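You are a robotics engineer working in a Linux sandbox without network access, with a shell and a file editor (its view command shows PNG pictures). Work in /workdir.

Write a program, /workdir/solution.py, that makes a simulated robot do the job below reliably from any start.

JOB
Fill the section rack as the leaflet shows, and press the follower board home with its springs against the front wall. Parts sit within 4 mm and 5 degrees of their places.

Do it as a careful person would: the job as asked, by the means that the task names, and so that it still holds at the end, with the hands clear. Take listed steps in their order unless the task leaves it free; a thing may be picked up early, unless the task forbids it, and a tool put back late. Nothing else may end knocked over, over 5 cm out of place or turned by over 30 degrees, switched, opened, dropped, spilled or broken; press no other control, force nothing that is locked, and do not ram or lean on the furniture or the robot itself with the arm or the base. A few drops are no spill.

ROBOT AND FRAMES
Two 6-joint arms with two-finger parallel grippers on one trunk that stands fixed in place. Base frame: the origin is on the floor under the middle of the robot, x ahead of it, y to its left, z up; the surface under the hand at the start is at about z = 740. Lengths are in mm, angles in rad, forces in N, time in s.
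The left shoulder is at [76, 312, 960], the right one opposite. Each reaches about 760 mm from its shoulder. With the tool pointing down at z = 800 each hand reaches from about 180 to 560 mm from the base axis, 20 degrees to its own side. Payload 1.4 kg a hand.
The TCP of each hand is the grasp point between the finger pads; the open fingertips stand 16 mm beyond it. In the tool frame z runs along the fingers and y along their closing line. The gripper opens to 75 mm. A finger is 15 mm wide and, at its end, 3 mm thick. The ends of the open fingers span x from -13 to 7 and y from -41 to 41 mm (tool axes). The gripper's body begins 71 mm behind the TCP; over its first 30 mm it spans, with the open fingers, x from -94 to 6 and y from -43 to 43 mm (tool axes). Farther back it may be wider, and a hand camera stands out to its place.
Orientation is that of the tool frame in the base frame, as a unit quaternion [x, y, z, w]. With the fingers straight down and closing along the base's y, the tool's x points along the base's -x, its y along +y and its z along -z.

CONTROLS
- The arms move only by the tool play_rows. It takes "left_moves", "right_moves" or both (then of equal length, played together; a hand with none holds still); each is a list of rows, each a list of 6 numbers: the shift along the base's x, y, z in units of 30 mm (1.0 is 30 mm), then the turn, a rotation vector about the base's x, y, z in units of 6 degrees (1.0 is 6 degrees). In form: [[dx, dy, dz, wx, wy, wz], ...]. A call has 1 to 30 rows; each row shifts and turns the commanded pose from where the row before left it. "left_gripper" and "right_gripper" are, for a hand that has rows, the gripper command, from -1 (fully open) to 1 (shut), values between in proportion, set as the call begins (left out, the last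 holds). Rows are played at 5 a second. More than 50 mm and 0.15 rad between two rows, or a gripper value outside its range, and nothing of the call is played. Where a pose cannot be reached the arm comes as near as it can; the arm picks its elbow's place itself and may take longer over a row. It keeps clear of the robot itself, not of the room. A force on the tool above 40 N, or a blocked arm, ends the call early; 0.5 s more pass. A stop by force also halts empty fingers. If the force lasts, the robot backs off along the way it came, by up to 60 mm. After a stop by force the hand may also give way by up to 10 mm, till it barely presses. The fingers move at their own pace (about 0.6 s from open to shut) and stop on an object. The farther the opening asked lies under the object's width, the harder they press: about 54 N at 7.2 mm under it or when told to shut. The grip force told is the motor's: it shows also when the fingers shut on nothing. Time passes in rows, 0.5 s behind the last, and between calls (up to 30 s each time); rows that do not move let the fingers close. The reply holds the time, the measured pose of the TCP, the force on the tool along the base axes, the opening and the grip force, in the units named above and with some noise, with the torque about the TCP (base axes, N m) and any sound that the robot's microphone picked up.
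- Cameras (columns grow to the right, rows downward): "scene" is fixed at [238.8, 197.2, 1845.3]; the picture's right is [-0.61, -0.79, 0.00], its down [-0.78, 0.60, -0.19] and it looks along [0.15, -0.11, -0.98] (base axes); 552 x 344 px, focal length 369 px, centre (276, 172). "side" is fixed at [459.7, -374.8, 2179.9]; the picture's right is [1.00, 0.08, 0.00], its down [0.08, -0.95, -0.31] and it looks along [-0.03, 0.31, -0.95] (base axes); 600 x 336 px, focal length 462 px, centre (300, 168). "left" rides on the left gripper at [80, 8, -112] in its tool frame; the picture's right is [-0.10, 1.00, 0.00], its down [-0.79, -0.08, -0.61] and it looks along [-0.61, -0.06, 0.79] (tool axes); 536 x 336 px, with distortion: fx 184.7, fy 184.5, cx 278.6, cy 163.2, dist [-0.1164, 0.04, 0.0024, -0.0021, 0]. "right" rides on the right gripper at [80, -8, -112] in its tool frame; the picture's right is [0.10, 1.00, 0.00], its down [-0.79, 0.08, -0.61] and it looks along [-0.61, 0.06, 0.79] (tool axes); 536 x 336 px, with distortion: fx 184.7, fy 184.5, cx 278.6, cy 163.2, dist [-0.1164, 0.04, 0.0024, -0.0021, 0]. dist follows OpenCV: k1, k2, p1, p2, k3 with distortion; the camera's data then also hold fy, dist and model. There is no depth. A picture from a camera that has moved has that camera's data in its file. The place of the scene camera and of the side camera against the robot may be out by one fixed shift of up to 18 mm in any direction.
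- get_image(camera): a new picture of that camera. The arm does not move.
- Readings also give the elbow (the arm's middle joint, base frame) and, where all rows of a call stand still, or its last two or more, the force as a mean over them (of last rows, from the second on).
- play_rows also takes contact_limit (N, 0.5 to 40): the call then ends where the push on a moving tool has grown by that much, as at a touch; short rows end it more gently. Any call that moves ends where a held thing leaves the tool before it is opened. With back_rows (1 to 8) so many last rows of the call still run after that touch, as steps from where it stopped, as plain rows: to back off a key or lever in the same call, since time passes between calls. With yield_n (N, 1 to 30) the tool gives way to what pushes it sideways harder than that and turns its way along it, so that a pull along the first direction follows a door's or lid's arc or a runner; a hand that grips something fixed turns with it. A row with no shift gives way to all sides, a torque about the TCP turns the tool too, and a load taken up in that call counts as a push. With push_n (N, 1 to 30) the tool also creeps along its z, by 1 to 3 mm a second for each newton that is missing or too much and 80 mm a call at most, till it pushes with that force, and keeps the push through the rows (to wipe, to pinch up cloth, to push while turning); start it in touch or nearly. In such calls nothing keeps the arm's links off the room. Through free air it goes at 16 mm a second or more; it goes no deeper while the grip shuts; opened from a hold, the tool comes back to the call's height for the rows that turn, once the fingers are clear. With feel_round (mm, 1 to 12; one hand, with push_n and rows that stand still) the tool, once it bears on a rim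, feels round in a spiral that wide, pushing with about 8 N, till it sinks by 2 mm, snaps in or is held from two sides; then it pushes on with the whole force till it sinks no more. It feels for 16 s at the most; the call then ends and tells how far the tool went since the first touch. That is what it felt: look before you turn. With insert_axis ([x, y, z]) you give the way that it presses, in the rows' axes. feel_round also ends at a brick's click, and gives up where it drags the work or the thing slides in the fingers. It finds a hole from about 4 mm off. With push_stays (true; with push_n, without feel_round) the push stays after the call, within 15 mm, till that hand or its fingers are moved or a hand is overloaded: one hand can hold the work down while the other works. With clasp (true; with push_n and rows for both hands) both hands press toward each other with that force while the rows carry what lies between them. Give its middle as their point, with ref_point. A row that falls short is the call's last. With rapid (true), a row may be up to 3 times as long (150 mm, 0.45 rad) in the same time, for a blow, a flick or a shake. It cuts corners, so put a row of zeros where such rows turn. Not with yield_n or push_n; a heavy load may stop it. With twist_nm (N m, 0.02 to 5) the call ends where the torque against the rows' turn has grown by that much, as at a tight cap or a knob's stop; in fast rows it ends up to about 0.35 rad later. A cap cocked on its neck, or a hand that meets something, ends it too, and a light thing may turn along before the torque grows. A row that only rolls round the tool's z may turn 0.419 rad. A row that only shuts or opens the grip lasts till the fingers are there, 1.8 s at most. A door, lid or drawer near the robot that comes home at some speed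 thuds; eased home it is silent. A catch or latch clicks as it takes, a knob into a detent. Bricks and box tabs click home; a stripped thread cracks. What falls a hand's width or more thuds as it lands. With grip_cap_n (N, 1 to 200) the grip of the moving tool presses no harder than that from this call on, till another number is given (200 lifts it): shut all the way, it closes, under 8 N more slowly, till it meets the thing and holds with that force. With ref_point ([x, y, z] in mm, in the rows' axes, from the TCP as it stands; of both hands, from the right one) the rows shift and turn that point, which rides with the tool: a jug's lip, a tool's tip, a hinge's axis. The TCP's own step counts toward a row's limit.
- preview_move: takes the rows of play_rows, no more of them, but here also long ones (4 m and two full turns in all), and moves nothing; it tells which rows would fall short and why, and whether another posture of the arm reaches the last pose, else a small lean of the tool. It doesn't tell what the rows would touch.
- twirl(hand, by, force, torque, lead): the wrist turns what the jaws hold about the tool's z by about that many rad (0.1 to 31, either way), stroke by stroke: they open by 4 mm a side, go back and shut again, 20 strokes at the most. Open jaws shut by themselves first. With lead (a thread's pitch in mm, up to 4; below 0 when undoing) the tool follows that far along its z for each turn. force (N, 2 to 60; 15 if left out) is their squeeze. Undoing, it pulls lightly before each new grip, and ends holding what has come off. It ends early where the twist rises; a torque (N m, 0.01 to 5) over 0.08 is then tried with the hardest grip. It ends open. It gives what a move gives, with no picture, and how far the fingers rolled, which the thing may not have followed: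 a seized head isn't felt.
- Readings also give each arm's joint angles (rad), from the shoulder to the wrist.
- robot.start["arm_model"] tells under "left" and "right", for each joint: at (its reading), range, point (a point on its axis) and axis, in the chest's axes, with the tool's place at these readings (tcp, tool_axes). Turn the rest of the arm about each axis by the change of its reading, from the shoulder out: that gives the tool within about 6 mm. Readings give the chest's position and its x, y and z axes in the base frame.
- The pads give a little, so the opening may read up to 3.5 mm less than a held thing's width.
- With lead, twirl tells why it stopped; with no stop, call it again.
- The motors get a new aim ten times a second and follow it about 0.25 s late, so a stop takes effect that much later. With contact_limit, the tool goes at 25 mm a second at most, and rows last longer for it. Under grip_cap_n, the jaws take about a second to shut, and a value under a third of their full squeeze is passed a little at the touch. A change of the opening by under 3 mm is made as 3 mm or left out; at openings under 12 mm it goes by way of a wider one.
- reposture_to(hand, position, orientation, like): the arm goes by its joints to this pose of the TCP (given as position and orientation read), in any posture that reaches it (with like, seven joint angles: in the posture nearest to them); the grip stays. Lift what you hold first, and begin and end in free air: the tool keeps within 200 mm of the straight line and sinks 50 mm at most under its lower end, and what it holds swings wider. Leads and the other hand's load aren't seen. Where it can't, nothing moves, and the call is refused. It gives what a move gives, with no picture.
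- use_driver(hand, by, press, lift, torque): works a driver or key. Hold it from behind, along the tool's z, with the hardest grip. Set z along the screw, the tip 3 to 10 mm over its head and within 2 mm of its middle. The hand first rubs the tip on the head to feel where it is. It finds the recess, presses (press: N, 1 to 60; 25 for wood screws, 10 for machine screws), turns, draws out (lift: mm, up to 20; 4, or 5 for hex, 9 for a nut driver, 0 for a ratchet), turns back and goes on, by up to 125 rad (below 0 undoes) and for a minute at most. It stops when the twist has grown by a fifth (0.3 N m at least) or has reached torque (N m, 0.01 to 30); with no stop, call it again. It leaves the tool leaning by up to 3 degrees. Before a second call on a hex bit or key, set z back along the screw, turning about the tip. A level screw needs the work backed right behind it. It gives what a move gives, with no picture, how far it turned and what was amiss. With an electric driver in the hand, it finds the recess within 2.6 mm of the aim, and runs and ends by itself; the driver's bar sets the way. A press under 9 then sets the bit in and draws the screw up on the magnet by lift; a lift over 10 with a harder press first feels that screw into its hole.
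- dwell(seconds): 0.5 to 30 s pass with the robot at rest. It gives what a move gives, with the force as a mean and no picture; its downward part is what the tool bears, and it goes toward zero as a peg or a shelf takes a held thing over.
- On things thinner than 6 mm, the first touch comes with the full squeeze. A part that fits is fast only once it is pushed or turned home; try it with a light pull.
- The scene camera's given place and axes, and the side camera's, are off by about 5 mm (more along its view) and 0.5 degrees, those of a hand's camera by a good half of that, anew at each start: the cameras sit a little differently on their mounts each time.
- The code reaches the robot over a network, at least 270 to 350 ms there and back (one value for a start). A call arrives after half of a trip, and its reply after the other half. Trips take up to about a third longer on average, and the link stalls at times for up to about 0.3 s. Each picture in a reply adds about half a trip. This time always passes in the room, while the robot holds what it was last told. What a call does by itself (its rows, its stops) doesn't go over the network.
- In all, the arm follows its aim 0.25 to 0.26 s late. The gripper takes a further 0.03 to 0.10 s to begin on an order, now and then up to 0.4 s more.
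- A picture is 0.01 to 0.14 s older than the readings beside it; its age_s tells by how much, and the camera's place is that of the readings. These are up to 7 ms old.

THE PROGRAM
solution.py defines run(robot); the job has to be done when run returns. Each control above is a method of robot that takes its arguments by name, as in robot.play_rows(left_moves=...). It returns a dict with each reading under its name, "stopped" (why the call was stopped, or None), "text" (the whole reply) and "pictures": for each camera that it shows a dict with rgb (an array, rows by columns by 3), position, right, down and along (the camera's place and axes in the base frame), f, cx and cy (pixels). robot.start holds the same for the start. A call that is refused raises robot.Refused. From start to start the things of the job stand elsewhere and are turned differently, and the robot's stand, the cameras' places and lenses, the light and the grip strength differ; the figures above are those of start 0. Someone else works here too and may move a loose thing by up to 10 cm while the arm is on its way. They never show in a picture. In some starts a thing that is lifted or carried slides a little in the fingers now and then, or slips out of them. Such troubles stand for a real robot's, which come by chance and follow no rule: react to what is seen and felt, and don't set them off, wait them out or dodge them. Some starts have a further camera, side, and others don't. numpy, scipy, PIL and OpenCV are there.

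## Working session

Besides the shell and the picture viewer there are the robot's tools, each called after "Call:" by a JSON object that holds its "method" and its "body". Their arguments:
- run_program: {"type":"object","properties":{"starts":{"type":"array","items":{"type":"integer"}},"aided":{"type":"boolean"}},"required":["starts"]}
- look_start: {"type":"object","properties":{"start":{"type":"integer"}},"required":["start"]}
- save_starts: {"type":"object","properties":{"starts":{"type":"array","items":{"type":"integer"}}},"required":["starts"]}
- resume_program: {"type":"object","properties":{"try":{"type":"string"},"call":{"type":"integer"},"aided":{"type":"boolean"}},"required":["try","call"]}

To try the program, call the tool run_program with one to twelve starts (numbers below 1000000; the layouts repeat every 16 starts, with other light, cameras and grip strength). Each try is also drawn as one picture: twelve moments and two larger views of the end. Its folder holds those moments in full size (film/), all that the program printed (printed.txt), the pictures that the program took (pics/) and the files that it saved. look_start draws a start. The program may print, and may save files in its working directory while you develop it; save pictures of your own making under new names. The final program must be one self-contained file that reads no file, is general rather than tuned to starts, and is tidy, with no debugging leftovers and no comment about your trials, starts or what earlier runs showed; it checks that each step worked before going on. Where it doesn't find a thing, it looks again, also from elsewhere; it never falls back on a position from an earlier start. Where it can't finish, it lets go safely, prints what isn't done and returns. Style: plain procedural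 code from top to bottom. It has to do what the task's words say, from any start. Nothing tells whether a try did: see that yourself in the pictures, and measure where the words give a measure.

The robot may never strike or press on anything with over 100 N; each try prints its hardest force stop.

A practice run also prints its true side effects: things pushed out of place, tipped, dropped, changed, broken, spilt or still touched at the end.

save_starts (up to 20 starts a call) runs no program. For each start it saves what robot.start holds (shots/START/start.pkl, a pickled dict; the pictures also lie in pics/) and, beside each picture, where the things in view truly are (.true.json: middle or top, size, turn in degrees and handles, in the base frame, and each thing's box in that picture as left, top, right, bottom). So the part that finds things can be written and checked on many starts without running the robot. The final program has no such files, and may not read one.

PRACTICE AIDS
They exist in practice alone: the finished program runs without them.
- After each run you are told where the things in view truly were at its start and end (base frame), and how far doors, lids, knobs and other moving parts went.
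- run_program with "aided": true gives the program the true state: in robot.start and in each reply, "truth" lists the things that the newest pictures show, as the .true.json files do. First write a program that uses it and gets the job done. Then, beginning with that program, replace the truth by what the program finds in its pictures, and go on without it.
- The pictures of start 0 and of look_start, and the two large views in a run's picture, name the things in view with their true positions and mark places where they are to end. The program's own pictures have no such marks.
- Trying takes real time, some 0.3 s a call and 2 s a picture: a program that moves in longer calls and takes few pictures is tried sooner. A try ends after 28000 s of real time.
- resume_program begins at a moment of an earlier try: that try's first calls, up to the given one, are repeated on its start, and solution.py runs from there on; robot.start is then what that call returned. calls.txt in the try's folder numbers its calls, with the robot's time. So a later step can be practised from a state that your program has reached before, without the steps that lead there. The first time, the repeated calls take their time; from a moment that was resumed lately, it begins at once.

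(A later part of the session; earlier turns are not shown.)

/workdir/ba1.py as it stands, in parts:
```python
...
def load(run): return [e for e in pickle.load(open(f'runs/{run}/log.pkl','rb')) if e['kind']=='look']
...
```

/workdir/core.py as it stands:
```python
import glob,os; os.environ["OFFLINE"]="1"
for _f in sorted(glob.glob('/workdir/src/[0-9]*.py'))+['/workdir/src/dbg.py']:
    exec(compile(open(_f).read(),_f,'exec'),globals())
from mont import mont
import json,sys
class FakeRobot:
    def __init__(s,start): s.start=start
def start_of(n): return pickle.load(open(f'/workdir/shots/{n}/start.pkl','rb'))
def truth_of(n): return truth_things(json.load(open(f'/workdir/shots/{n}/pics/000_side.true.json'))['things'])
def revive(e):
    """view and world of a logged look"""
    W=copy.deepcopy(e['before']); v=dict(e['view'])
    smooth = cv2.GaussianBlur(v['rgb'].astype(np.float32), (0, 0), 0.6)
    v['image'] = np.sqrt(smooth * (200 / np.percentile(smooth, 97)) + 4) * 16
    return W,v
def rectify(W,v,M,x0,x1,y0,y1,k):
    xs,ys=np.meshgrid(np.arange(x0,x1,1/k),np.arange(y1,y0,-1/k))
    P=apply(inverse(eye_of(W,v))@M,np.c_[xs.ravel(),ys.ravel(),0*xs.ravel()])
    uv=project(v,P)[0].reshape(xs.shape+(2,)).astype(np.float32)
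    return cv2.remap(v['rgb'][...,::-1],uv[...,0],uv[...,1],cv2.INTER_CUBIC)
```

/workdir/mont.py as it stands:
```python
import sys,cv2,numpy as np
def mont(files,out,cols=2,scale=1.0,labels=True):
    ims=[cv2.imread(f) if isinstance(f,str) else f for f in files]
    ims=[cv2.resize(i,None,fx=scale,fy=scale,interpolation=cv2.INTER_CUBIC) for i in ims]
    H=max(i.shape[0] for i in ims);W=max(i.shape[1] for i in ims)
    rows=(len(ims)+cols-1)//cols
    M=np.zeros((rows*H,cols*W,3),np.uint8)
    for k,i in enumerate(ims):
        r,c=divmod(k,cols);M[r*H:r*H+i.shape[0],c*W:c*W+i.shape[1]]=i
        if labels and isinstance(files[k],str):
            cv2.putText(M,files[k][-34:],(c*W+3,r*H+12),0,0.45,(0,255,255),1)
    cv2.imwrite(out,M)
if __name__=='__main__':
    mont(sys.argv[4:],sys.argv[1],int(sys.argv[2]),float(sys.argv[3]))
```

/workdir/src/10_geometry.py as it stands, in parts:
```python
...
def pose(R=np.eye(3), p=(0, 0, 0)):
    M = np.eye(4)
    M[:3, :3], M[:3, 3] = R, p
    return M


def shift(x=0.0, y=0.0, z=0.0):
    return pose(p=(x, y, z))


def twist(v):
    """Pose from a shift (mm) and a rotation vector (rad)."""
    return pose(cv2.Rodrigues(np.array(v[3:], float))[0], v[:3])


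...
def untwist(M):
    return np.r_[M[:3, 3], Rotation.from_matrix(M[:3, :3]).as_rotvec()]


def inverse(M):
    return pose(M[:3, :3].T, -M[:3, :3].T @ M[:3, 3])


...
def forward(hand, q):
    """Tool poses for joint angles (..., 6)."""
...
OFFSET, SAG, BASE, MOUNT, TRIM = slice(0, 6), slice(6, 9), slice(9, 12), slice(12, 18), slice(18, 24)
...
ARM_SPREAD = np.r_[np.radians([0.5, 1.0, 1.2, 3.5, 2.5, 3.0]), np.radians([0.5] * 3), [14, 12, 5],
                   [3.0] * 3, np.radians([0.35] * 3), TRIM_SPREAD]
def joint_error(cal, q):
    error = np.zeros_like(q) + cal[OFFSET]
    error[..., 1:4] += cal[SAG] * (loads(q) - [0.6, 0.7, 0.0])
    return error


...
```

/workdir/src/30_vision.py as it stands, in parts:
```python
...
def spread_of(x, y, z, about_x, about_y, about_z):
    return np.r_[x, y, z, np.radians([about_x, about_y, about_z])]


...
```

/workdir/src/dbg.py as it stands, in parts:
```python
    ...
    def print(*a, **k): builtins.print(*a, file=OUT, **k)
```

```bash
cd /workdir && cat > ba3.py <<'E'
from core import *
from scipy.optimize import least_squares
D=np.degrees
runs=['011_start13','011_start3','011_start10'];h='left'
def gravs(q):
    # gravity torque proxies on joints 4,5,6 from the hand's mass centre
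    out=[]
    for j in range(6):
        d=np.zeros(6);d[j]=1e-4
        c=[-35,0,-105,1]
        out.append(((forward(h,q+d)@c)[...,2]-(forward(h,q)@c)[...,2])/1e-4/100)
    return np.stack(out,-1)
for r in runs:
    W,out=pickle.load(open(f'/tmp/ba_{r}_raw.pkl','rb'))
    mount=W['mount'][h]
    q=np.array([o['q'] for o in out]);E=np.array([o['eye'] for o in out]);G=gravs(q)
    way=np.array([{'back1':-1,'back-1':1}.get(o['tag'],0) for o in out])
    m=mount@twist(W['cal'][h][MOUNT])
    Ls=[np.linalg.cholesky(np.linalg.inv(o['cov']+np.diag(spread_of(.1,.1,.1,.03,.03,.03)**2))).T for o in out]
    def resid(p,extra,raw=False):
        cal=np.r_[p[:18],np.zeros(6)];x=p[18:]
        dq=joint_error(cal,q);B=np.eye(4)
        if 'grav' in extra: dq[:,4:6]+=x[0:2]*G[:,4:6]
        if 'lash' in extra: dq[:,3:6]+=x[2:5]*np.tanh(G[:,3:6]/.05)
        if 'way' in extra: dq+=x[5:11]*way[:,None]
        if 'gain' in extra: dq+=x[11:17]*(q-q.mean(0))
        if 'base' in extra: B=shift(60,300,960)@twist(np.r_[0,0,0,x[17:19],0])@shift(-60,-300,-960)
        if 'sin' in extra: dq+=x[19:25]*np.sin(2*q)+x[25:31]*np.cos(2*q)
        P=B@pose(p=cal[BASE])@forward(h,q+dq)@mount@twist(cal[MOUNT])
        v=np.array([untwist(m@inverse(a)@b@inverse(m)) for a,b in zip(P,E)])
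        if raw:return v
        return np.r_[np.concatenate([L@x for L,x in zip(Ls,v)]),p[:18]/ARM_SPREAD[:18],x/0.02]
    print(r)
    for extra in([],['grav'],['lash'],['way'],['gain'],['base'],['sin'],['grav','lash','way','gain','base']):
        s=least_squares(resid,np.r_[W['cal'][h][:18],np.zeros(31)],args=(extra,),loss='soft_l1',f_scale=2,x_scale=np.r_[ARM_SPREAD[:18],[.02]*31],max_nfev=8)
        v=resid(s.x,extra,True);x=D(s.x[18:])
        print('  ',extra,'cost %.0f'%s.cost,'rms',v[:,:3].std(0),D(v[:,3:]).std(0),'dq',D(s.x[:6]).round(1),'sag',D(s.x[6:9]).round(1),'mount',s.x[12:15].round(1),x[abs(x)>1e-3])
E
python3 ba3.py
```

```text
011_start13
   [] cost 1052 rms [0.66 0.59 0.7 ] [0.21 0.2  0.11] dq [ 0.6  0.1  0.2  2.1  1.8 -0. ] sag [0.8 1.5 0.7] mount [0.5 1.1 0.3] []
   ['grav'] cost 1028 rms [0.66 0.58 0.69] [0.2  0.19 0.1 ] dq [ 0.6  0.   0.3  2.   1.8 -0. ] sag [0.8 1.5 0.7] mount [0.5 0.9 0.7] [-0.27  2.9 ]
   ['lash'] cost 979 rms [0.62 0.54 0.69] [0.2 0.2 0.1] dq [ 0.5  0.1  0.4  1.9  1.7 -0.1] sag [0.8 1.6 0.3] mount [0.5 0.7 0.9] [-0.09 -0.06  0.17]
   ['way'] cost 1034 rms [0.65 0.59 0.69] [0.21 0.2  0.1 ] dq [ 0.6  0.1  0.2  2.1  1.8 -0. ] sag [0.8 1.4 0.7] mount [0.6 1.2 0.3] [-0.04 -0.01  0.01 -0.01 -0.01  0.01]
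   ['gain'] cost 1016 rms [0.65 0.55 0.69] [0.21 0.19 0.1 ] dq [ 0.6 -0.2 -0.1  2.8  1.8 -0. ] sag [2.4 1.  0.4] mount [0.5 0.7 0.9] [ 0.12 -0.61 -0.02 -0.48 -0.16  0.01]
   ['base'] cost 599 rms [0.55 0.45 0.34] [0.12 0.12 0.09] dq [0.6 0.2 0.1 2.5 1.5 0. ] sag [ 0.5 -0.5  0.8] mount [ 1.   1.5 -0.4] [ 0.33 -0.45]
   ['sin'] cost 949 rms [0.65 0.54 0.7 ] [0.21 0.18 0.1 ] dq [ 0.7 -0.3  0.   2.6  2.1  0. ] sag [5.  0.2 0.4] mount [0.6 0.6 1.1] [ 0.   -0.76 -0.02  0.47  0.03  0.02 -0.1   0.79  0.2   0.04  0.3  -0.03]
   ['grav', 'lash', 'way', 'gain', 'base'] cost 529 rms [0.55 0.44 0.3 ] [0.11 0.09 0.09] dq [ 0.6  0.5 -0.3  2.7  1.5  0.2] sag [0.2 0.4 0.5] mount [ 1.7  0.8 -0. ] [ 0.01  0.   -0.07 -0.06  0.05 -0.04 -0.01  0.01 -0.01  0.    0.01 -0.11  0.21  0.08  0.01 -0.14 -0.01  0.26 -0.59]
011_start3
   [] cost 713 rms [0.49 0.4  0.44] [0.13 0.17 0.1 ] dq [ 0.7 -0.5  0.2 -3.8  2.9 -3.5] sag [ 0.8 -0.2  0.6] mount [1.9 1.9 0.9] []
   ['grav'] cost 710 rms [0.48 0.4  0.44] [0.13 0.17 0.1 ] dq [ 0.7 -0.5  0.2 -3.8  2.9 -3.5] sag [ 0.8 -0.2  0.7] mount [1.9 1.6 1.2] [-0.18  0.33]
   ['lash'] cost 700 rms [0.48 0.41 0.44] [0.13 0.17 0.1 ] dq [ 0.7 -0.5  0.3 -3.8  2.9 -3.6] sag [ 0.8 -0.1  0.5] mount [1.9 1.5 1.3] [-0.03 -0.05  0.03]
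   ['way'] cost 714 rms [0.47 0.4  0.44] [0.13 0.17 0.1 ] dq [ 0.7 -0.5  0.2 -3.8  2.9 -3.4] sag [ 0.7 -0.1  0.6] mount [2.2 1.8 0.9] [ 0.01 -0.01  0.01]
   ['gain'] cost 700 rms [0.49 0.4  0.43] [0.13 0.17 0.11] dq [ 0.7 -0.5 -0.2 -3.4  2.9 -3.4] sag [ 0.1 -0.   0.5] mount [2.2 1.5 1.3] [-0.06  0.42  0.05 -0.22 -0.13  0.01]
   ['base'] cost 544 rms [0.46 0.36 0.4 ] [0.11 0.12 0.09] dq [ 0.7  0.2  0.  -3.8  2.8 -3.5] sag [ 0.5 -0.3  0.6] mount [2.  2.  0.6] [-0.03 -0.56]
   ['sin'] cost 649 rms [0.49 0.39 0.41] [0.12 0.17 0.1 ] dq [ 0.8 -0.7 -0.1 -3.6  2.7 -3.5] sag [1.  0.4 0.2] mount [2.1 1.3 1.6] [-0.1   0.13 -0.06  0.3   0.13 -0.01 -0.06  0.13  0.11 -0.01 -0.17 -0.05]
   ['grav', 'lash', 'way', 'gain', 'base'] cost 439 rms [0.44 0.36 0.33] [0.08 0.08 0.08] dq [ 0.8  0.6 -0.2 -3.7  2.8 -3.5] sag [0.2 0.5 0.6] mount [2.1 0.3 2.5] [ 0.   -0.33 -0.02 -0.05 -0.03 -0.01  0.01 -0.01 -0.   -0.03  0.36  0.22  0.07 -0.45  0.   -0.17 -0.85]
011_start10
   [] cost 1065 rms [0.64 0.58 0.67] [0.21 0.22 0.11] dq [0.5 0.  0.2 0.3 1.9 1.5] sag [0.8 1.2 0.3] mount [-0.9  1.4 -4.3] []
   ['grav'] cost 1023 rms [0.65 0.59 0.68] [0.2  0.23 0.11] dq [ 0.4 -0.1  0.4  0.2  1.8  1.5] sag [0.9 1.2 0.6] mount [-1.   0.3 -3. ] [-0.75  1.99]
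   ['lash'] cost 991 rms [0.63 0.54 0.67] [0.19 0.22 0.11] dq [ 0.4 -0.1  0.4  0.2  1.8  1.4] sag [0.9 1.2 0.3] mount [-1.   0.5 -3.2] [-0.08 -0.1   0.1 ]
   ['way'] cost 1064 rms [0.64 0.58 0.67] [0.21 0.22 0.11] dq [0.5 0.  0.2 0.3 1.9 1.5] sag [0.8 1.1 0.3] mount [-0.9  1.4 -4.3] [-0.   -0.01  0.01 -0.    0.  ]
   ['gain'] cost 1002 rms [0.68 0.57 0.66] [0.21 0.23 0.1 ] dq [ 0.4 -0.3  0.2  0.6  1.9  1.4] sag [1.1 1.3 0.4] mount [-1.  -0.1 -2.5] [ 0.12  0.21  0.13 -0.13 -0.51  0.02]
   ['base'] cost 529 rms [0.51 0.46 0.37] [0.12 0.13 0.08] dq [ 0.4  0.8 -0.1  0.6  1.6  1.5] sag [ 0.3 -0.2  0.5] mount [-0.7  1.3 -4.8] [ 0.23 -0.74]
   ['sin'] cost 961 rms [0.66 0.54 0.66] [0.21 0.23 0.1 ] dq [ 0.4 -0.3  0.6  0.2  1.9  1.4] sag [ 4.2 -0.   0.5] mount [-1.   0.1 -2.6] [ 0.06 -0.58 -0.06  0.36  0.24  0.02 -0.03  0.51  0.22 -0.08  0.08 -0.04]
   ['grav', 'lash', 'way', 'gain', 'base'] cost 393 rms [0.48 0.41 0.32] [0.09 0.08 0.07] dq [ 0.4  0.9 -0.2  0.6  1.6  1.5] sag [0.4 0.2 0.4] mount [-0.8 -0.4 -2.9] [-0.13  0.   -0.08 -0.07 -0.07  0.01 -0.02  0.01 -0.01  0.01  0.    0.06  0.15  0.14 -0.02 -0.33  0.01  0.09 -0.98]
```

```bash
cd /workdir && ls && cat build.sh && wc -l src/* ex/* && cat src/10_geometry.py src/20_shapes.py
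```

```text
__pycache__
aik.py
ba1.py
ba2.py
ba3.py
ba5.pkl
build.sh
core.py
ex
ex.py
fit5.pkl
kin.py
lib0.py
mont.py
pics
runs
shots
solution.py
src
start0
t1.py
t2.py
t3.py
t4.py
t5.py
t6.py
t7.py
t8.py
t9.py
v
vis0.py
#!/bin/bash
# dev build: sources + helpers + the given run file
cat /workdir/src/[0-8]*.py /workdir/src/dbg.py "$@" > /workdir/solution.py
python3 -m py_compile /workdir/solution.py
  141 src/10_geometry.py
   84 src/20_shapes.py
  245 src/30_vision.py
  114 src/40_motion.py
   89 src/50_paths.py
   67 src/60_plan.py
   54 src/dbg.py
   61 ex/common.py
   53 ex/e1.py
   66 ex/e2.py
   60 ex/e3.py
   15 ex/e4.py
   19 ex/e5.py
 1068 total
import cv2
import numpy as np
from scipy.spatial.transform import Rotation

HANDS = ('left', 'right')
TABLE = 740.0
DOWN = np.diag([-1.0, 1.0, -1.0, 1.0])


# ---------------------------------------------------------------- poses

def pose(R=np.eye(3), p=(0, 0, 0)):
    M = np.eye(4)
    M[:3, :3], M[:3, 3] = R, p
    return M


def shift(x=0.0, y=0.0, z=0.0):
    return pose(p=(x, y, z))


def twist(v):
    """Pose from a shift (mm) and a rotation vector (rad)."""
    return pose(cv2.Rodrigues(np.array(v[3:], float))[0], v[:3])


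def turn(x=0.0, y=0.0, z=0.0):
    """Pose from a rotation vector in degrees."""
    return twist(np.r_[0, 0, 0, np.radians([x, y, z])])


def untwist(M):
    return np.r_[M[:3, 3], Rotation.from_matrix(M[:3, :3]).as_rotvec()]


def inverse(M):
    return pose(M[:3, :3].T, -M[:3, :3].T @ M[:3, 3])


def apply(M, points):
    return np.asarray(points, float) @ np.swapaxes(M[..., :3, :3], -1, -2) + M[..., None, :3, 3]


def yaw_of(M):
    return np.degrees(np.arctan2(M[1, 0], M[0, 0]))


def tilt_of(M):
    return np.degrees(np.arccos(np.clip(M[2, 2], -1, 1)))


def between(A, B, step=10.0):
    """Poses on the straight way from A to B, without A."""
    v = untwist(inverse(A) @ B)
    n = int(max(np.linalg.norm(v[:3]), 200 * np.linalg.norm(v[3:])) / step) + 1
    return np.array([A @ twist(v * k / n) for k in range(1, n + 1)])


# ---------------------------------------------------------------- arms

SIDE = {'left': 1, 'right': -1}
Q_LOW = np.array([-2.583, -1.536, 0.035, -1.536, 0.035, -2.059])
Q_HIGH = np.array([3.019, 2.059, 3.054, 1.536, 3.107, 2.059])
UPPER_ARM, FOREARM, FOREARM_BEND = 264.0, np.hypot(245, 60), np.arctan2(60, 245)
WRIST_LINK, WRIST_TO_TCP = 74.0, np.array([44.0, 0.0, 166.35])


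def shoulder(hand):
    return np.array([60.0, 300.0 * SIDE[hand], 960.0])


def forward(hand, q):
    """Tool poses for joint angles (..., 6)."""
    s, q = SIDE[hand], np.asarray(q, float)
    heading, fore = -s * q[..., 0], q[..., 1] + q[..., 2] - FOREARM_BEND
    lean = np.pi - q[..., 1] - q[..., 2] - q[..., 3]
    r = 20 + UPPER_ARM * np.sin(q[..., 1]) + FOREARM * np.sin(fore) + WRIST_LINK * np.sin(lean)
    z = UPPER_ARM * np.cos(q[..., 1]) + FOREARM * np.cos(fore) - WRIST_LINK * np.cos(lean)
    angles = np.stack([heading, -lean, s * (q[..., 4] - np.pi / 2)], -1).reshape(-1, 3)
    roll = np.outer(s * q[..., 5], [0, 0, 1])
    R = (Rotation.from_euler('ZYX', angles) * Rotation.from_rotvec(roll)).as_matrix()
    M = np.zeros(q.shape[:-1] + (4, 4))
    M[..., :3, :3] = R.reshape(q.shape[:-1] + (3, 3)) @ DOWN[:3, :3]
    M[..., :3, 3] = (np.stack([r * np.cos(heading), r * np.sin(heading), z], -1)
                     + shoulder(hand) + M[..., :3, :3] @ WRIST_TO_TCP)
    M[..., 3, 3] = 1
    return M


def backward(hand, M):
    """Joint angles for tool poses (..., 4, 4); the elbow is past its end where they are too far."""
    s, R = SIDE[hand], M[..., :3, :3]
    w = M[..., :3, 3] - R @ WRIST_TO_TCP - shoulder(hand)
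    heading = np.arctan2(w[..., 1], w[..., 0])
    c, n, d = np.cos(heading), np.sin(heading), R[..., 2]
    lean = np.arctan2(d[..., 0] * c + d[..., 1] * n, -d[..., 2])
    r = np.hypot(w[..., 0], w[..., 1]) - 20 - WRIST_LINK * np.sin(lean)
    z = w[..., 2] + WRIST_LINK * np.cos(lean)
    bend = np.arccos(np.clip((r * r + z * z - UPPER_ARM ** 2 - FOREARM ** 2) / (2 * UPPER_ARM * FOREARM), -1, 1))
    q2 = np.arctan2(r, z) - np.arctan2(FOREARM * np.sin(bend), UPPER_ARM + FOREARM * np.cos(bend))
    q3 = np.where(bend > 0.2, bend + FOREARM_BEND, -1.0)
    q4 = np.pi - lean - q2 - bend - FOREARM_BEND
    q5 = np.pi / 2 + s * np.arcsin(np.clip(d[..., 1] * c - d[..., 0] * n, -1, 1))
    x0 = np.stack([-np.cos(lean) * c, -np.cos(lean) * n, -np.sin(lean)], -1)
    q6 = -s * np.arctan2((np.cross(x0, R[..., 0]) * d).sum(-1), (x0 * R[..., 0]).sum(-1))
    return np.stack([-s * heading, q2, q3, q4, q5, q6], -1)


def slack(q):
    """How far (rad) the joints are from their nearest end."""
    return np.minimum(q - Q_LOW, Q_HIGH - q).min(-1)


def loads(q):
    """The arm's own weight on shoulder, elbow and wrist, each about 1 when stretched out."""
    upper, fore, hand = np.sin(q[..., 1]), np.sin(q[..., 1] + q[..., 2] - 0.15), np.sin(q[..., 1:4].sum(-1))
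    return np.stack([0.55 * upper + 0.4 * fore + 0.1 * hand, 0.8 * fore + 0.25 * hand, hand], -1)


# An arm's calibration: where the hand truly is, against what the motors read.
OFFSET, SAG, BASE, MOUNT, TRIM = slice(0, 6), slice(6, 9), slice(9, 12), slice(12, 18), slice(18, 24)
TRIM_SPREAD = np.r_[[0.6] * 3, np.radians([0.3] * 3)]
ARM_SPREAD = np.r_[np.radians([0.5, 1.0, 1.2, 3.5, 2.5, 3.0]), np.radians([0.5] * 3), [14, 12, 5],
                   [3.0] * 3, np.radians([0.35] * 3), TRIM_SPREAD]


def joint_error(cal, q):
    error = np.zeros_like(q) + cal[OFFSET]
    error[..., 1:4] += cal[SAG] * (loads(q) - [0.6, 0.7, 0.0])
    return error


def true_tool(hand, cal, q):
    return pose(p=cal[BASE]) @ forward(hand, q + joint_error(cal, q)) @ twist(cal[TRIM])


def joints_for(hand, cal, M):
    """Motor angles that put the tool truly at M."""
    q = backward(hand, pose(p=-cal[BASE]) @ M @ inverse(twist(cal[TRIM])))
    return q - joint_error(cal, q - cal[OFFSET])


# ---------------------------------------------------------------- shapes
# Each thing has its origin in the middle of its foot, x along its length and z up.
# The rack's x runs along the separators and its front wall is at -y.

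RACK_HEIGHT, RACK_FLOOR, RACK_INNER = 116.0, 6.0, (109.0, 114.0)
SLOTS = (62.4, 11.0, -40.4)
HALF = {'rack': (121, 125), 'section': (54, 24), 'separator': (113, 1), 'follower': (108, 5)}
HEIGHT = {'rack': RACK_HEIGHT, 'section': 108.0, 'separator': 88.0, 'follower': 108.0}
FOOT = {'rack': TABLE, 'section': TABLE, 'separator': TABLE + 8, 'follower': TABLE + 8}
NOTCH = 19.3
PLAIN, TOP, GROOVE = 0, 1, 2

# A finger from its tip back: z, thickness and the x of its slanted edge, in the tool frame.
FINGER = np.array([(16, 2.5, -3), (0, 6.5, -9), (-20, 12.5, -25), (-40, 20.5, -43), (-52, 24, -60), (-62, 24, -94)])


def box(x0, x1, y0, y1, z0, z1):
    return [(x0, y0, z0), (x1, y1, z1)]


def outline(x, y, z, style):
    """A level rectangle, run so that its inside lies to the left."""
    c = [(-x, -y, z), (x, -y, z), (x, y, z), (-x, y, z)]
    return [(c[k], c[(k + 1) % 4], style) for k in range(4)]


def shape_of(kind):
    """Edges (from, to, style) and solid boxes of a thing."""
    if kind == 'fingers':
        edges = []
        for s in (-1, 1):
            edges += [((6.5, s * 42.0, 7), (6.5, s * 46.5, -10), PLAIN),
                      ((6.5, s * 47.5, -13), (6.5, s * 58.5, -41), PLAIN),
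                      ((-7, s * 37.5, 2), (-42, s * 37.5, -40), PLAIN)]
        return edges, []
    (x, y), h = HALF[kind], HEIGHT[kind]
    edges = outline(x, y, 0, PLAIN) + [((s * x, t * y, 0), (s * x, t * y, h), PLAIN) for s in (-1, 1) for t in (-1, 1)]
    boxes = [box(-x, x, -y, y, 0, h)]
    if kind == 'rack':
        a, b = RACK_INNER
        edges += outline(x, y, h, TOP) + [(q, p, style) for p, q, style in outline(a, b, h, TOP)]
        boxes = [box(-x, -a, -y, y, 0, h), box(a, x, -y, y, 0, h), box(-a, a, -y, -b, 0, h), box(-a, a, b, y, 0, h),
                 box(-14, 14, -b, b, 0, RACK_FLOOR), box(-a, -93, -b, b, 0, RACK_FLOOR), box(93, a, -b, b, 0, RACK_FLOOR)]
        for s in (-1, 1):
            edges += [((s * 14, -s * b, RACK_FLOOR), (s * 14, s * b, RACK_FLOOR), TOP),
                      ((s * 93, s * b, RACK_FLOOR), (s * 93, -s * b, RACK_FLOOR), TOP),
                      ((16, s * b, 0), (91, s * b, 0), PLAIN), ((-16, s * b, 0), (-91, s * b, 0), PLAIN)]
            edges += [((s * a, slot, 22), (s * a, slot, h - 8), GROOVE) for slot in SLOTS]
    elif kind == 'section':
        edges = [e for e in edges if e[0][0] == e[1][0]]
        boxes = [box(-x, x, -NOTCH, NOTCH, 0, h), box(-x, -46, -y, y, 0, h), box(46, x, -y, y, 0, h)]
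        for s in (-1, 1):
            edges += [((s * x, -s * y, h), (s * x, s * y, h), TOP),
                      ((s * 36, s * NOTCH, h), (-s * 36, s * NOTCH, h), TOP),
                      ((s * 53, s * y, h), (s * 47, s * y, h), TOP), ((-s * 47, s * y, h), (-s * 53, s * y, h), TOP),
                      ((s * 36, s * NOTCH, 0), (-s * 36, s * NOTCH, 0), PLAIN)]
    else:
        edges += outline(x, y, h, TOP)
    return edges, boxes


def sampled(kind, step=5.0):
    """Points along the edges of a thing with their directions and styles, and its boxes."""
    edges, boxes = shape_of(kind)
    points, along, styles, numbers = [], [], [], []
    for number, (p, q, style) in enumerate(edges):
        d = np.subtract(q, p)
        n = max(2, int(np.linalg.norm(d) / step))
        points += [p + d * (k + 0.5) / n for k in range(n)]
        along += [d / np.linalg.norm(d)] * n
        styles += [style] * n
        numbers += [number] * n
    return {'points': np.array(points), 'along': np.array(along), 'style': np.array(styles),
            'edge': np.array(numbers), 'boxes': np.array(boxes, float).reshape(-1, 2, 3)}


SHAPES = {kind: sampled(kind) for kind in ('rack', 'section', 'separator', 'follower', 'fingers')}


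def finger_points(side, opening):
    return np.array([(x, side * (opening / 2 + y), z) for z, thick, back in FINGER
                     for x in (back, 7) for y in (0, thick)], float)
```

```bash
cd /workdir && cat src/30_vision.py src/40_motion.py
```

```text
# ---------------------------------------------------------------- pictures

def project(view, X):
    """Pixels of points in the camera's frame, and their derivatives by those points."""
    z = np.maximum(X[:, 2], 1.0)
    x, y = X[:, 0] / z, X[:, 1] / z
    k1, k2, p1, p2, k3 = view['dist']
    r2 = np.minimum(x * x + y * y, 9.0)
    g, dg = 1 + r2 * (k1 + r2 * (k2 + r2 * k3)), 2 * (k1 + r2 * (2 * k2 + 3 * r2 * k3))
    uv = np.c_[x * g + 2 * p1 * x * y + p2 * (r2 + 2 * x * x), y * g + p1 * (r2 + 2 * y * y) + 2 * p2 * x * y]
    a, b, c = g + dg * x * x, dg * x * y, g + dg * y * y
    D = np.stack([np.c_[a, b, -a * x - b * y], np.c_[b, c, -b * x - c * y]], 1) / z[:, None, None]
    return uv * view['focal'] + view['centre'], D * view['focal'][:, None]


def camera_of(picture):
    axes = np.array([picture['right'], picture['down'], picture['along']]).T
    return pose(Rotation.from_matrix(axes).as_matrix(), picture['position'])


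def make_view(W, hand, picture, joints, opening):
    """A hand camera's picture with the pixels that its own gripper leaves free."""
    joints = dict(joints)
    joints[hand] = backward(hand, camera_of(picture) @ inverse(W['mount'][hand]))
    view = {'hand': hand, 'joints': joints, 'opening': opening, 'rgb': picture['rgb'],
            'dist': picture.get('dist', np.zeros(5)),
            'focal': np.array([picture['f'], picture.get('fy', picture['f'])]),
            'centre': np.array([picture['cx'], picture['cy']]) - 0.5}
    smooth = cv2.GaussianBlur(picture['rgb'].astype(np.float32), (0, 0), 0.6)
    view['image'] = np.sqrt(smooth * (200 / np.percentile(smooth, 97)) + 4) * 16
    free = np.ones(smooth.shape[:2], np.uint8)
    body = [(x, y, z) for x in (-40, 8) for y, z in ((-46, -62), (46, -62), (-46, -125), (46, -125))]
    to_camera = inverse(W['mount'][hand] @ twist(W['cal'][hand][MOUNT]))
    for points in (finger_points(-1, opening), finger_points(1, opening), body):
        uv = project(view, apply(to_camera, points))[0]
        cv2.fillConvexPoly(free, cv2.convexHull(np.round(uv).astype(np.int32)), 0)
    view['free'] = cv2.erode(free, np.ones((7, 7), np.uint8), borderValue=0)
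    return view


def is_free(view, uv):
    rows, columns = view['free'].shape
    return view['free'][np.clip(uv[:, 1], 0, rows - 1).astype(int), np.clip(uv[:, 0], 0, columns - 1).astype(int)] > 0


def is_hidden(points, eye, solids):
    """Which points lie behind one of the solids (kind, pose), seen from the eye."""
    hidden = np.zeros(len(points), bool)
    for kind, M in solids:
        back = inverse(M)
        start = apply(back, [eye])
        ray = (apply(back, points) - start + 1e-9)[:, None]
        boxes = SHAPES[kind]['boxes']
        t0, t1 = (boxes[:, 0] + 0.25 - start) / ray, (boxes[:, 1] - 0.25 - start) / ray
        enter, leave = np.minimum(t0, t1).max(2), np.maximum(t0, t1).min(2)
        hidden |= ((enter < leave) & (leave > 0) & (enter < 1)).any(1)
    return hidden


def find_edges(view, uv, normal, style, reach):
    """Offset (px) of the likeliest picture edge along each normal, and a weight for it."""
    steps = np.arange(-np.ceil(reach.max()) - 2.5, np.ceil(reach.max()) + 2.6, 0.5)
    colour = 0
    for aside in (-1.2, 0, 1.2):
        xy = uv[:, None] + normal[:, None] * steps[:, None] + aside * (normal[:, ::-1] * [1, -1])[:, None]
        xy = xy.astype(np.float32)
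        colour = colour + cv2.remap(view['image'], xy[..., 0], xy[..., 1], cv2.INTER_LINEAR,
                                    borderMode=cv2.BORDER_REPLICATE) / 3
    change = colour[:, 6:-2] - colour[:, 2:-6]
    strength = np.linalg.norm(change, axis=2)
    strength = np.where((style == TOP)[:, None] & (change[..., 0] > 0), 0.2 * strength, strength)
    groove = 1.5 * (colour[:, :-8, 0] + colour[:, 8:, 0] - 2 * colour[:, 4:-4, 0])
    strength = np.where((style == GROOVE)[:, None], np.maximum(groove, 0), strength)
    steps = steps[5:-5]
    before, here, after = strength[:, :-2], strength[:, 1:-1], strength[:, 2:]
    score = ((here >= before) & (here > after) & (np.abs(steps) <= reach[:, None])) * np.minimum(here, 40)
    score = score * np.exp(-(steps / reach[:, None]) ** 2)
    at = np.arange(len(uv)), score.argmax(1)
    fine = 0.25 * (before[at] - after[at]) / np.minimum(before[at] - 2 * here[at] + after[at], -1e-6)
    return steps[at[1]] + np.clip(fine, -0.25, 0.25), np.clip((here[at] - 6) / 16, 0, 1) * (score[at] > 0)


# ---------------------------------------------------------------- the estimate of arms and things
# One Kalman filter holds both arms' calibrations and the poses of all things. A held thing's pose is
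# kept in its tool's frame.

ARM_AT = {'left': slice(0, 24), 'right': slice(24, 48)}


def spread_of(x, y, z, about_x, about_y, about_z):
    return np.r_[x, y, z, np.radians([about_x, about_y, about_z])]


def standing(kind, mm, degrees):
    """How unsure the pose of a thing is that stands on the table or in its stand."""
    sway = {'separator': 1.5, 'follower': 0.8}.get(kind, 0.05)
    return spread_of(mm, mm, 0.1, sway, 0.05, degrees)


def forget(W, at, spread):
    W['cov'][at, :] = W['cov'][:, at] = 0
    W['cov'][at, at] = np.diag(spread ** 2)


def add_thing(W, kind, M, spread):
    n = len(W['cov'])
    W['cov'] = np.pad(W['cov'], (0, 6))
    thing = {'kind': kind, 'pose': M, 'hand': None, 'at': slice(n, n + 6), 'placed': False, 'seen': (0, 0.0)}
    forget(W, thing['at'], spread)
    W['things'].append(thing)
    return thing


def tool_of(W, hand):
    return true_tool(hand, W['cal'][hand], W['joints'][hand])


def pose_of(W, thing):
    return tool_of(W, thing['hand']) @ thing['pose'] if thing['hand'] else thing['pose']


def eye_of(W, view):
    hand = view['hand']
    cal = W['cal'][hand]
    return true_tool(hand, cal, view['joints'][hand]) @ W['mount'][hand] @ twist(cal[MOUNT])


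def tool_slopes(hand, cal, q):
    """The tool's pose, and its twist in its own frame per unit of each calibration value."""
    M = true_tool(hand, cal, q)
    moved = inverse(M) @ np.array([true_tool(hand, cal + d, q) for d in np.eye(24) * 1e-5])
    return M, np.c_[moved[:, :3, 3], moved[:, 2, 1], moved[:, 0, 2], moved[:, 1, 0]].T / 1e-5


def slopes_in(M, points, pull):
    """Change of pull . point per twist of the frame M, for points that ride in it."""
    local = pull @ M[:3, :3]
    return np.c_[local, np.cross(apply(inverse(M), points), local)]


def edge_points(W, view, things, dx):
    """The edge points of things that a view should show, with the estimate moved by dx."""
    hand = view['hand']
    cal = {h: W['cal'][h] + dx[ARM_AT[h]] for h in HANDS}
    tools = {h: tool_slopes(h, cal[h], view['joints'][h]) for h in {hand} | {t['hand'] for t in things if t['hand']}}
    eye = tools[hand][0] @ W['mount'][hand] @ twist(cal[hand][MOUNT])
    place = {}
    for t in W['things']:
        carrier = true_tool(t['hand'], cal[t['hand']], view['joints'][t['hand']]) if t['hand'] else np.eye(4)
        place[id(t)] = carrier @ t['pose'] @ twist(dx[t['at']])
    solids = [(t['kind'], place[id(t)]) for t in W['things']]
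    if view['opening'] > 74:
        things = things + [{'kind': 'fingers', 'hand': hand}]
    parts = []
    for number, t in enumerate(things):
        shape, own = SHAPES[t['kind']], t['kind'] == 'fingers'
        M = tools[hand][0] if own else place[id(t)]
        points = apply(M, shape['points'])
        X = apply(inverse(eye), points)
        uv, D = project(view, X)
        tangent = np.einsum('nij,nj->ni', D, shape['along'] @ (eye[:3, :3].T @ M[:3, :3]).T)
        length = np.linalg.norm(tangent, axis=1)
        keep = (X[:, 2] > 20) & (length > 0.15) & (own | is_free(view, uv))
        if not own:
            keep[keep] = ~is_hidden(points[keep], eye[:3, 3], solids)
        normal = tangent[keep, ::-1] * [-1, 1] / length[keep, None]
        pull = np.einsum('ni,nij->nj', normal, D[keep]) @ eye[:3, :3].T
        J = np.zeros((keep.sum(), len(dx)))
        J[:, ARM_AT[hand]] = -slopes_in(tools[hand][0], points[keep], pull) @ tools[hand][1]
        J[:, ARM_AT[hand]][:, MOUNT] = -slopes_in(eye, points[keep], pull)
        if t['hand']:
            J[:, ARM_AT[t['hand']]] += slopes_in(tools[t['hand']][0], points[keep], pull) @ tools[t['hand']][1]
        if not own:
            J[:, t['at']] = slopes_in(M, points[keep], pull)
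        parts.append((uv[keep], normal, shape['style'][keep], J, np.full(len(J), number), shape['edge'][keep]))
    return [np.concatenate(column) for column in zip(*parts)]


def fit(W, views, things, dx, reaches):
    """Move the estimate until the things' edges lie on those of the views.

    Returns the move, the new covariance, and each thing's count of points and share of matched ones."""
    prior = np.linalg.inv(W['cov'])
    for limit in reaches:
        rows = []
        for view in views:
            uv, normal, style, J, owner, edge = edge_points(W, view, things, dx)
            if len(uv):
                doubt = np.sqrt(((J @ W['cov']) * J).sum(1))
                reach = np.clip(3 * doubt + 1, 2, limit)
                offset, weight = find_edges(view, uv, normal, style, reach)
                # points of one edge share their errors
                _, group, size = np.unique(owner * 100 + edge, return_inverse=True, return_counts=True)
                rows.append((J, offset, weight, owner, reach, 1 / (0.25 + 0.06 * size[group])))
        if not rows:
            return dx, W['cov'], [(0, 0.0)] * len(things)
        J, offset, weight, owner, reach, trust = (np.concatenate(column) for column in zip(*rows))
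        step = np.zeros_like(dx)
        for _ in range(4):
            w = trust * weight / (1 + ((offset - J @ step) / (reach / 3)) ** 2)
            information = prior + J.T @ (J * w[:, None])
            step = np.linalg.solve(information, J.T @ (w * offset) - prior @ dx)
        dx = dx + step
    match = np.minimum(2 * weight, 1) * np.exp(-((offset - J @ step) / 1.0) ** 2)
    seen = [(int((owner == k).sum()), match[owner == k].sum() / max(1, (owner == k).sum())) for k in range(len(things))]
    return dx, np.linalg.inv(information), seen


def age_trims(W):
    """The small remainder of an arm's calibration holds only near the posture where it was seen."""
    for hand in HANDS:
        keep = np.exp(-0.03 - np.linalg.norm(W['joints'][hand] - W['trimmed_at'][hand]) / 0.4)
        at = slice(ARM_AT[hand].start + TRIM.start, ARM_AT[hand].stop)
        W['trimmed_at'][hand] = W['joints'][hand]
        W['cal'][hand][TRIM] *= keep
        W['cov'][at, :] *= keep
        W['cov'][:, at] *= keep
        W['cov'][at, at] += np.diag((1 - keep ** 2) * TRIM_SPREAD ** 2)


def update(W, views, things, tries=1):
    """Take views of one moment into the estimate. Things that don't show where expected are left out."""
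    age_trims(W)
    root = np.linalg.cholesky(W['cov'])
    starts = [root @ W['random'].normal(size=len(root)) * (k > 0) for k in range(tries)]
    dx, cov, seen = max((fit(W, views, things, start, (14, 9, 6, 4, 2.5, 2)) for start in starts),
                        key=lambda result: sum(count * (share - 0.3) for count, share in result[2]))
    for thing, result in zip(things, seen):
        thing['seen'] = result
    good = [t for t in things if is_seen(t)]
    if not good:
        return
    dx, cov, _ = fit(W, views, good, dx, (2.5, 2))
    W['cov'] = (cov + cov.T) / 2
    for hand in HANDS:
        W['cal'][hand] += dx[ARM_AT[hand]]
    for thing in W['things']:
        thing['pose'] = thing['pose'] @ twist(dx[thing['at']])


def is_seen(thing):
    count, share = thing['seen']
    return count >= 15 and share > 0.45


# ---------------------------------------------------------------- moving
# A joint moves only once its command leads it by a friction band. Each move adds that lead, and
# learns from where the joint came to rest.

BAND = np.radians([0.45, 0.75, 0.55, 0.8, 0.7, 0.8])
BAND_PER_LOAD = np.radians([0.8, 0.6, 0.0])


def read(W, reply):
    W['reading'] = reply
    for hand in HANDS:
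        R = Rotation.from_quat(reply[hand + '_orientation']).as_matrix()
        W['joints'][hand] = backward(hand, pose(R, reply[hand + '_position']))


def opening_of(W, hand):
    return W['reading'][hand + '_gripper_width']


def lead_for(W, hand, q, way):
    """What to add to the command of joints that go up (1), down (-1) or are to rest (0)."""
    band = BAND.copy()
    band[1:4] += BAND_PER_LOAD * np.abs(loads(q))
    down, up = W['lead'][hand]
    return way * band + np.where(way > 0, up, np.where(way < 0, down, (up + down) / 2))


def play(W, hand, commands, **options):
    """Send joint commands as rows. Returns False if the robot stopped short."""
    rows, last = [], W['command'][hand]
    for M in forward(hand, np.clip(commands, Q_LOW + 0.004, Q_HIGH - 0.004)):
        for step in between(last, M, 29.0 if np.linalg.norm(M[:3, 3] - last[:3, 3]) < 49 else 25.0):
            turned = Rotation.from_matrix(step[:3, :3] @ last[:3, :3].T).as_rotvec(degrees=True)
            rows.append(np.r_[(step[:3, 3] - last[:3, 3]) / 30, turned / 6].tolist())
            last = step
    for first in range(0, len(rows), 30):
        reply = W['robot'].play_rows(**{hand + '_moves': rows[first:first + 30]}, **options)
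        read(W, reply)
        if reply['stopped'] or 'out of reach' in reply['text']:
            print('STOP', reply['stopped'], [l for l in reply['text'].split('\n') if 'reach' in l])
            W['command'][hand] = forward(hand, W['joints'][hand])
            return False
    W['command'][hand] = last
    return True


def follow(W, hand, path, learn=True, relax=True):
    """Lead the joints along a path of motor angles, one row each."""
    start = W['joints'][hand]
    held, way, commands = start.copy(), np.zeros(6), []
    for q in path:
        moving = np.abs(q - held) > 0.0006
        way, held = np.where(moving, np.sign(q - held), way), np.where(moving, q, held)
        commands.append(q + lead_for(W, hand, q, way))
    goal = path[-1]
    commands += [commands[-1]] * 2 + [goal + lead_for(W, hand, goal, np.zeros(6))] * relax
    done = play(W, hand, np.array(commands))
    log(W, 'follow', hand=hand, start=start, goal=goal, way=way, peak=commands[-2], end=W['joints'][hand], learn=learn, n=len(path))
    if done and learn:
        miss = np.clip(goal - W['joints'][hand], -0.01, 0.01)
        W['lead'][hand] += 0.8 * miss * [way < 0, way > 0]
    return done


def error_to(W, hand, M, point=(0, 0, 0)):
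    """How far (mm) a point of the tool frame is from where it would be at M; a degree counts as 1.5 mm."""
    v = untwist(inverse(M @ shift(*point)) @ tool_of(W, hand) @ shift(*point))
    return max(np.linalg.norm(v[:3]), 1.5 * np.degrees(np.linalg.norm(v[3:])))


def go_straight(W, hand, M, step=15.0, **options):
    path = joints_for(hand, W['cal'][hand], between(tool_of(W, hand), M, step))
    if slack(path).min() < 0:
        print('out of reach', hand, np.round(M[:3, 3]))
        return False
    return follow(W, hand, path, **options)


def settle(W, hand, M, within=0.6, point=(0, 0, 0)):
    """Bring the tool to M in free air, as closely as asked."""
    for _ in range(6):
        if error_to(W, hand, M, point) < within or not go_straight(W, hand, M):
            break
    return error_to(W, hand, M, point) < within


def joint_steps(a, b, step=0.07):
    n = int(np.abs((b - a) * [1, 1, 0.8, 0.6, 0.6, 0.5]).max() / step) + 1
    return a + (b - a) * np.arange(1, n + 1)[:, None] / n


def set_grip(W, hand, opening, force=None):
    options = {hand + '_gripper': float(np.clip(1 - opening / 37.5, -1, 1))}
    if force:
        options['grip_cap_n'] = force
    read(W, W['robot'].play_rows(**{hand + '_moves': [[0] * 6] * 5}, **options))


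def snap(W, hand):
    picture = W['robot'].get_image(camera=hand)['pictures'][hand]
    return make_view(W, hand, picture, W['joints'], opening_of(W, hand))


def new_world(robot):
    W = {'robot': robot, 'joints': {}, 'things': [], 'random': np.random.default_rng(0),
         'cal': {hand: np.zeros(24) for hand in HANDS}, 'cov': np.diag(np.tile(ARM_SPREAD, 2) ** 2),
         'lead': {hand: np.zeros((2, 6)) for hand in HANDS}}
    read(W, robot.start)
    W['trimmed_at'] = dict(W['joints'])
    W['command'] = {hand: forward(hand, W['joints'][hand]) for hand in HANDS}
    W['mount'] = {hand: inverse(W['command'][hand]) @ camera_of(robot.start['pictures'][hand]) for hand in HANDS}
    return W
```

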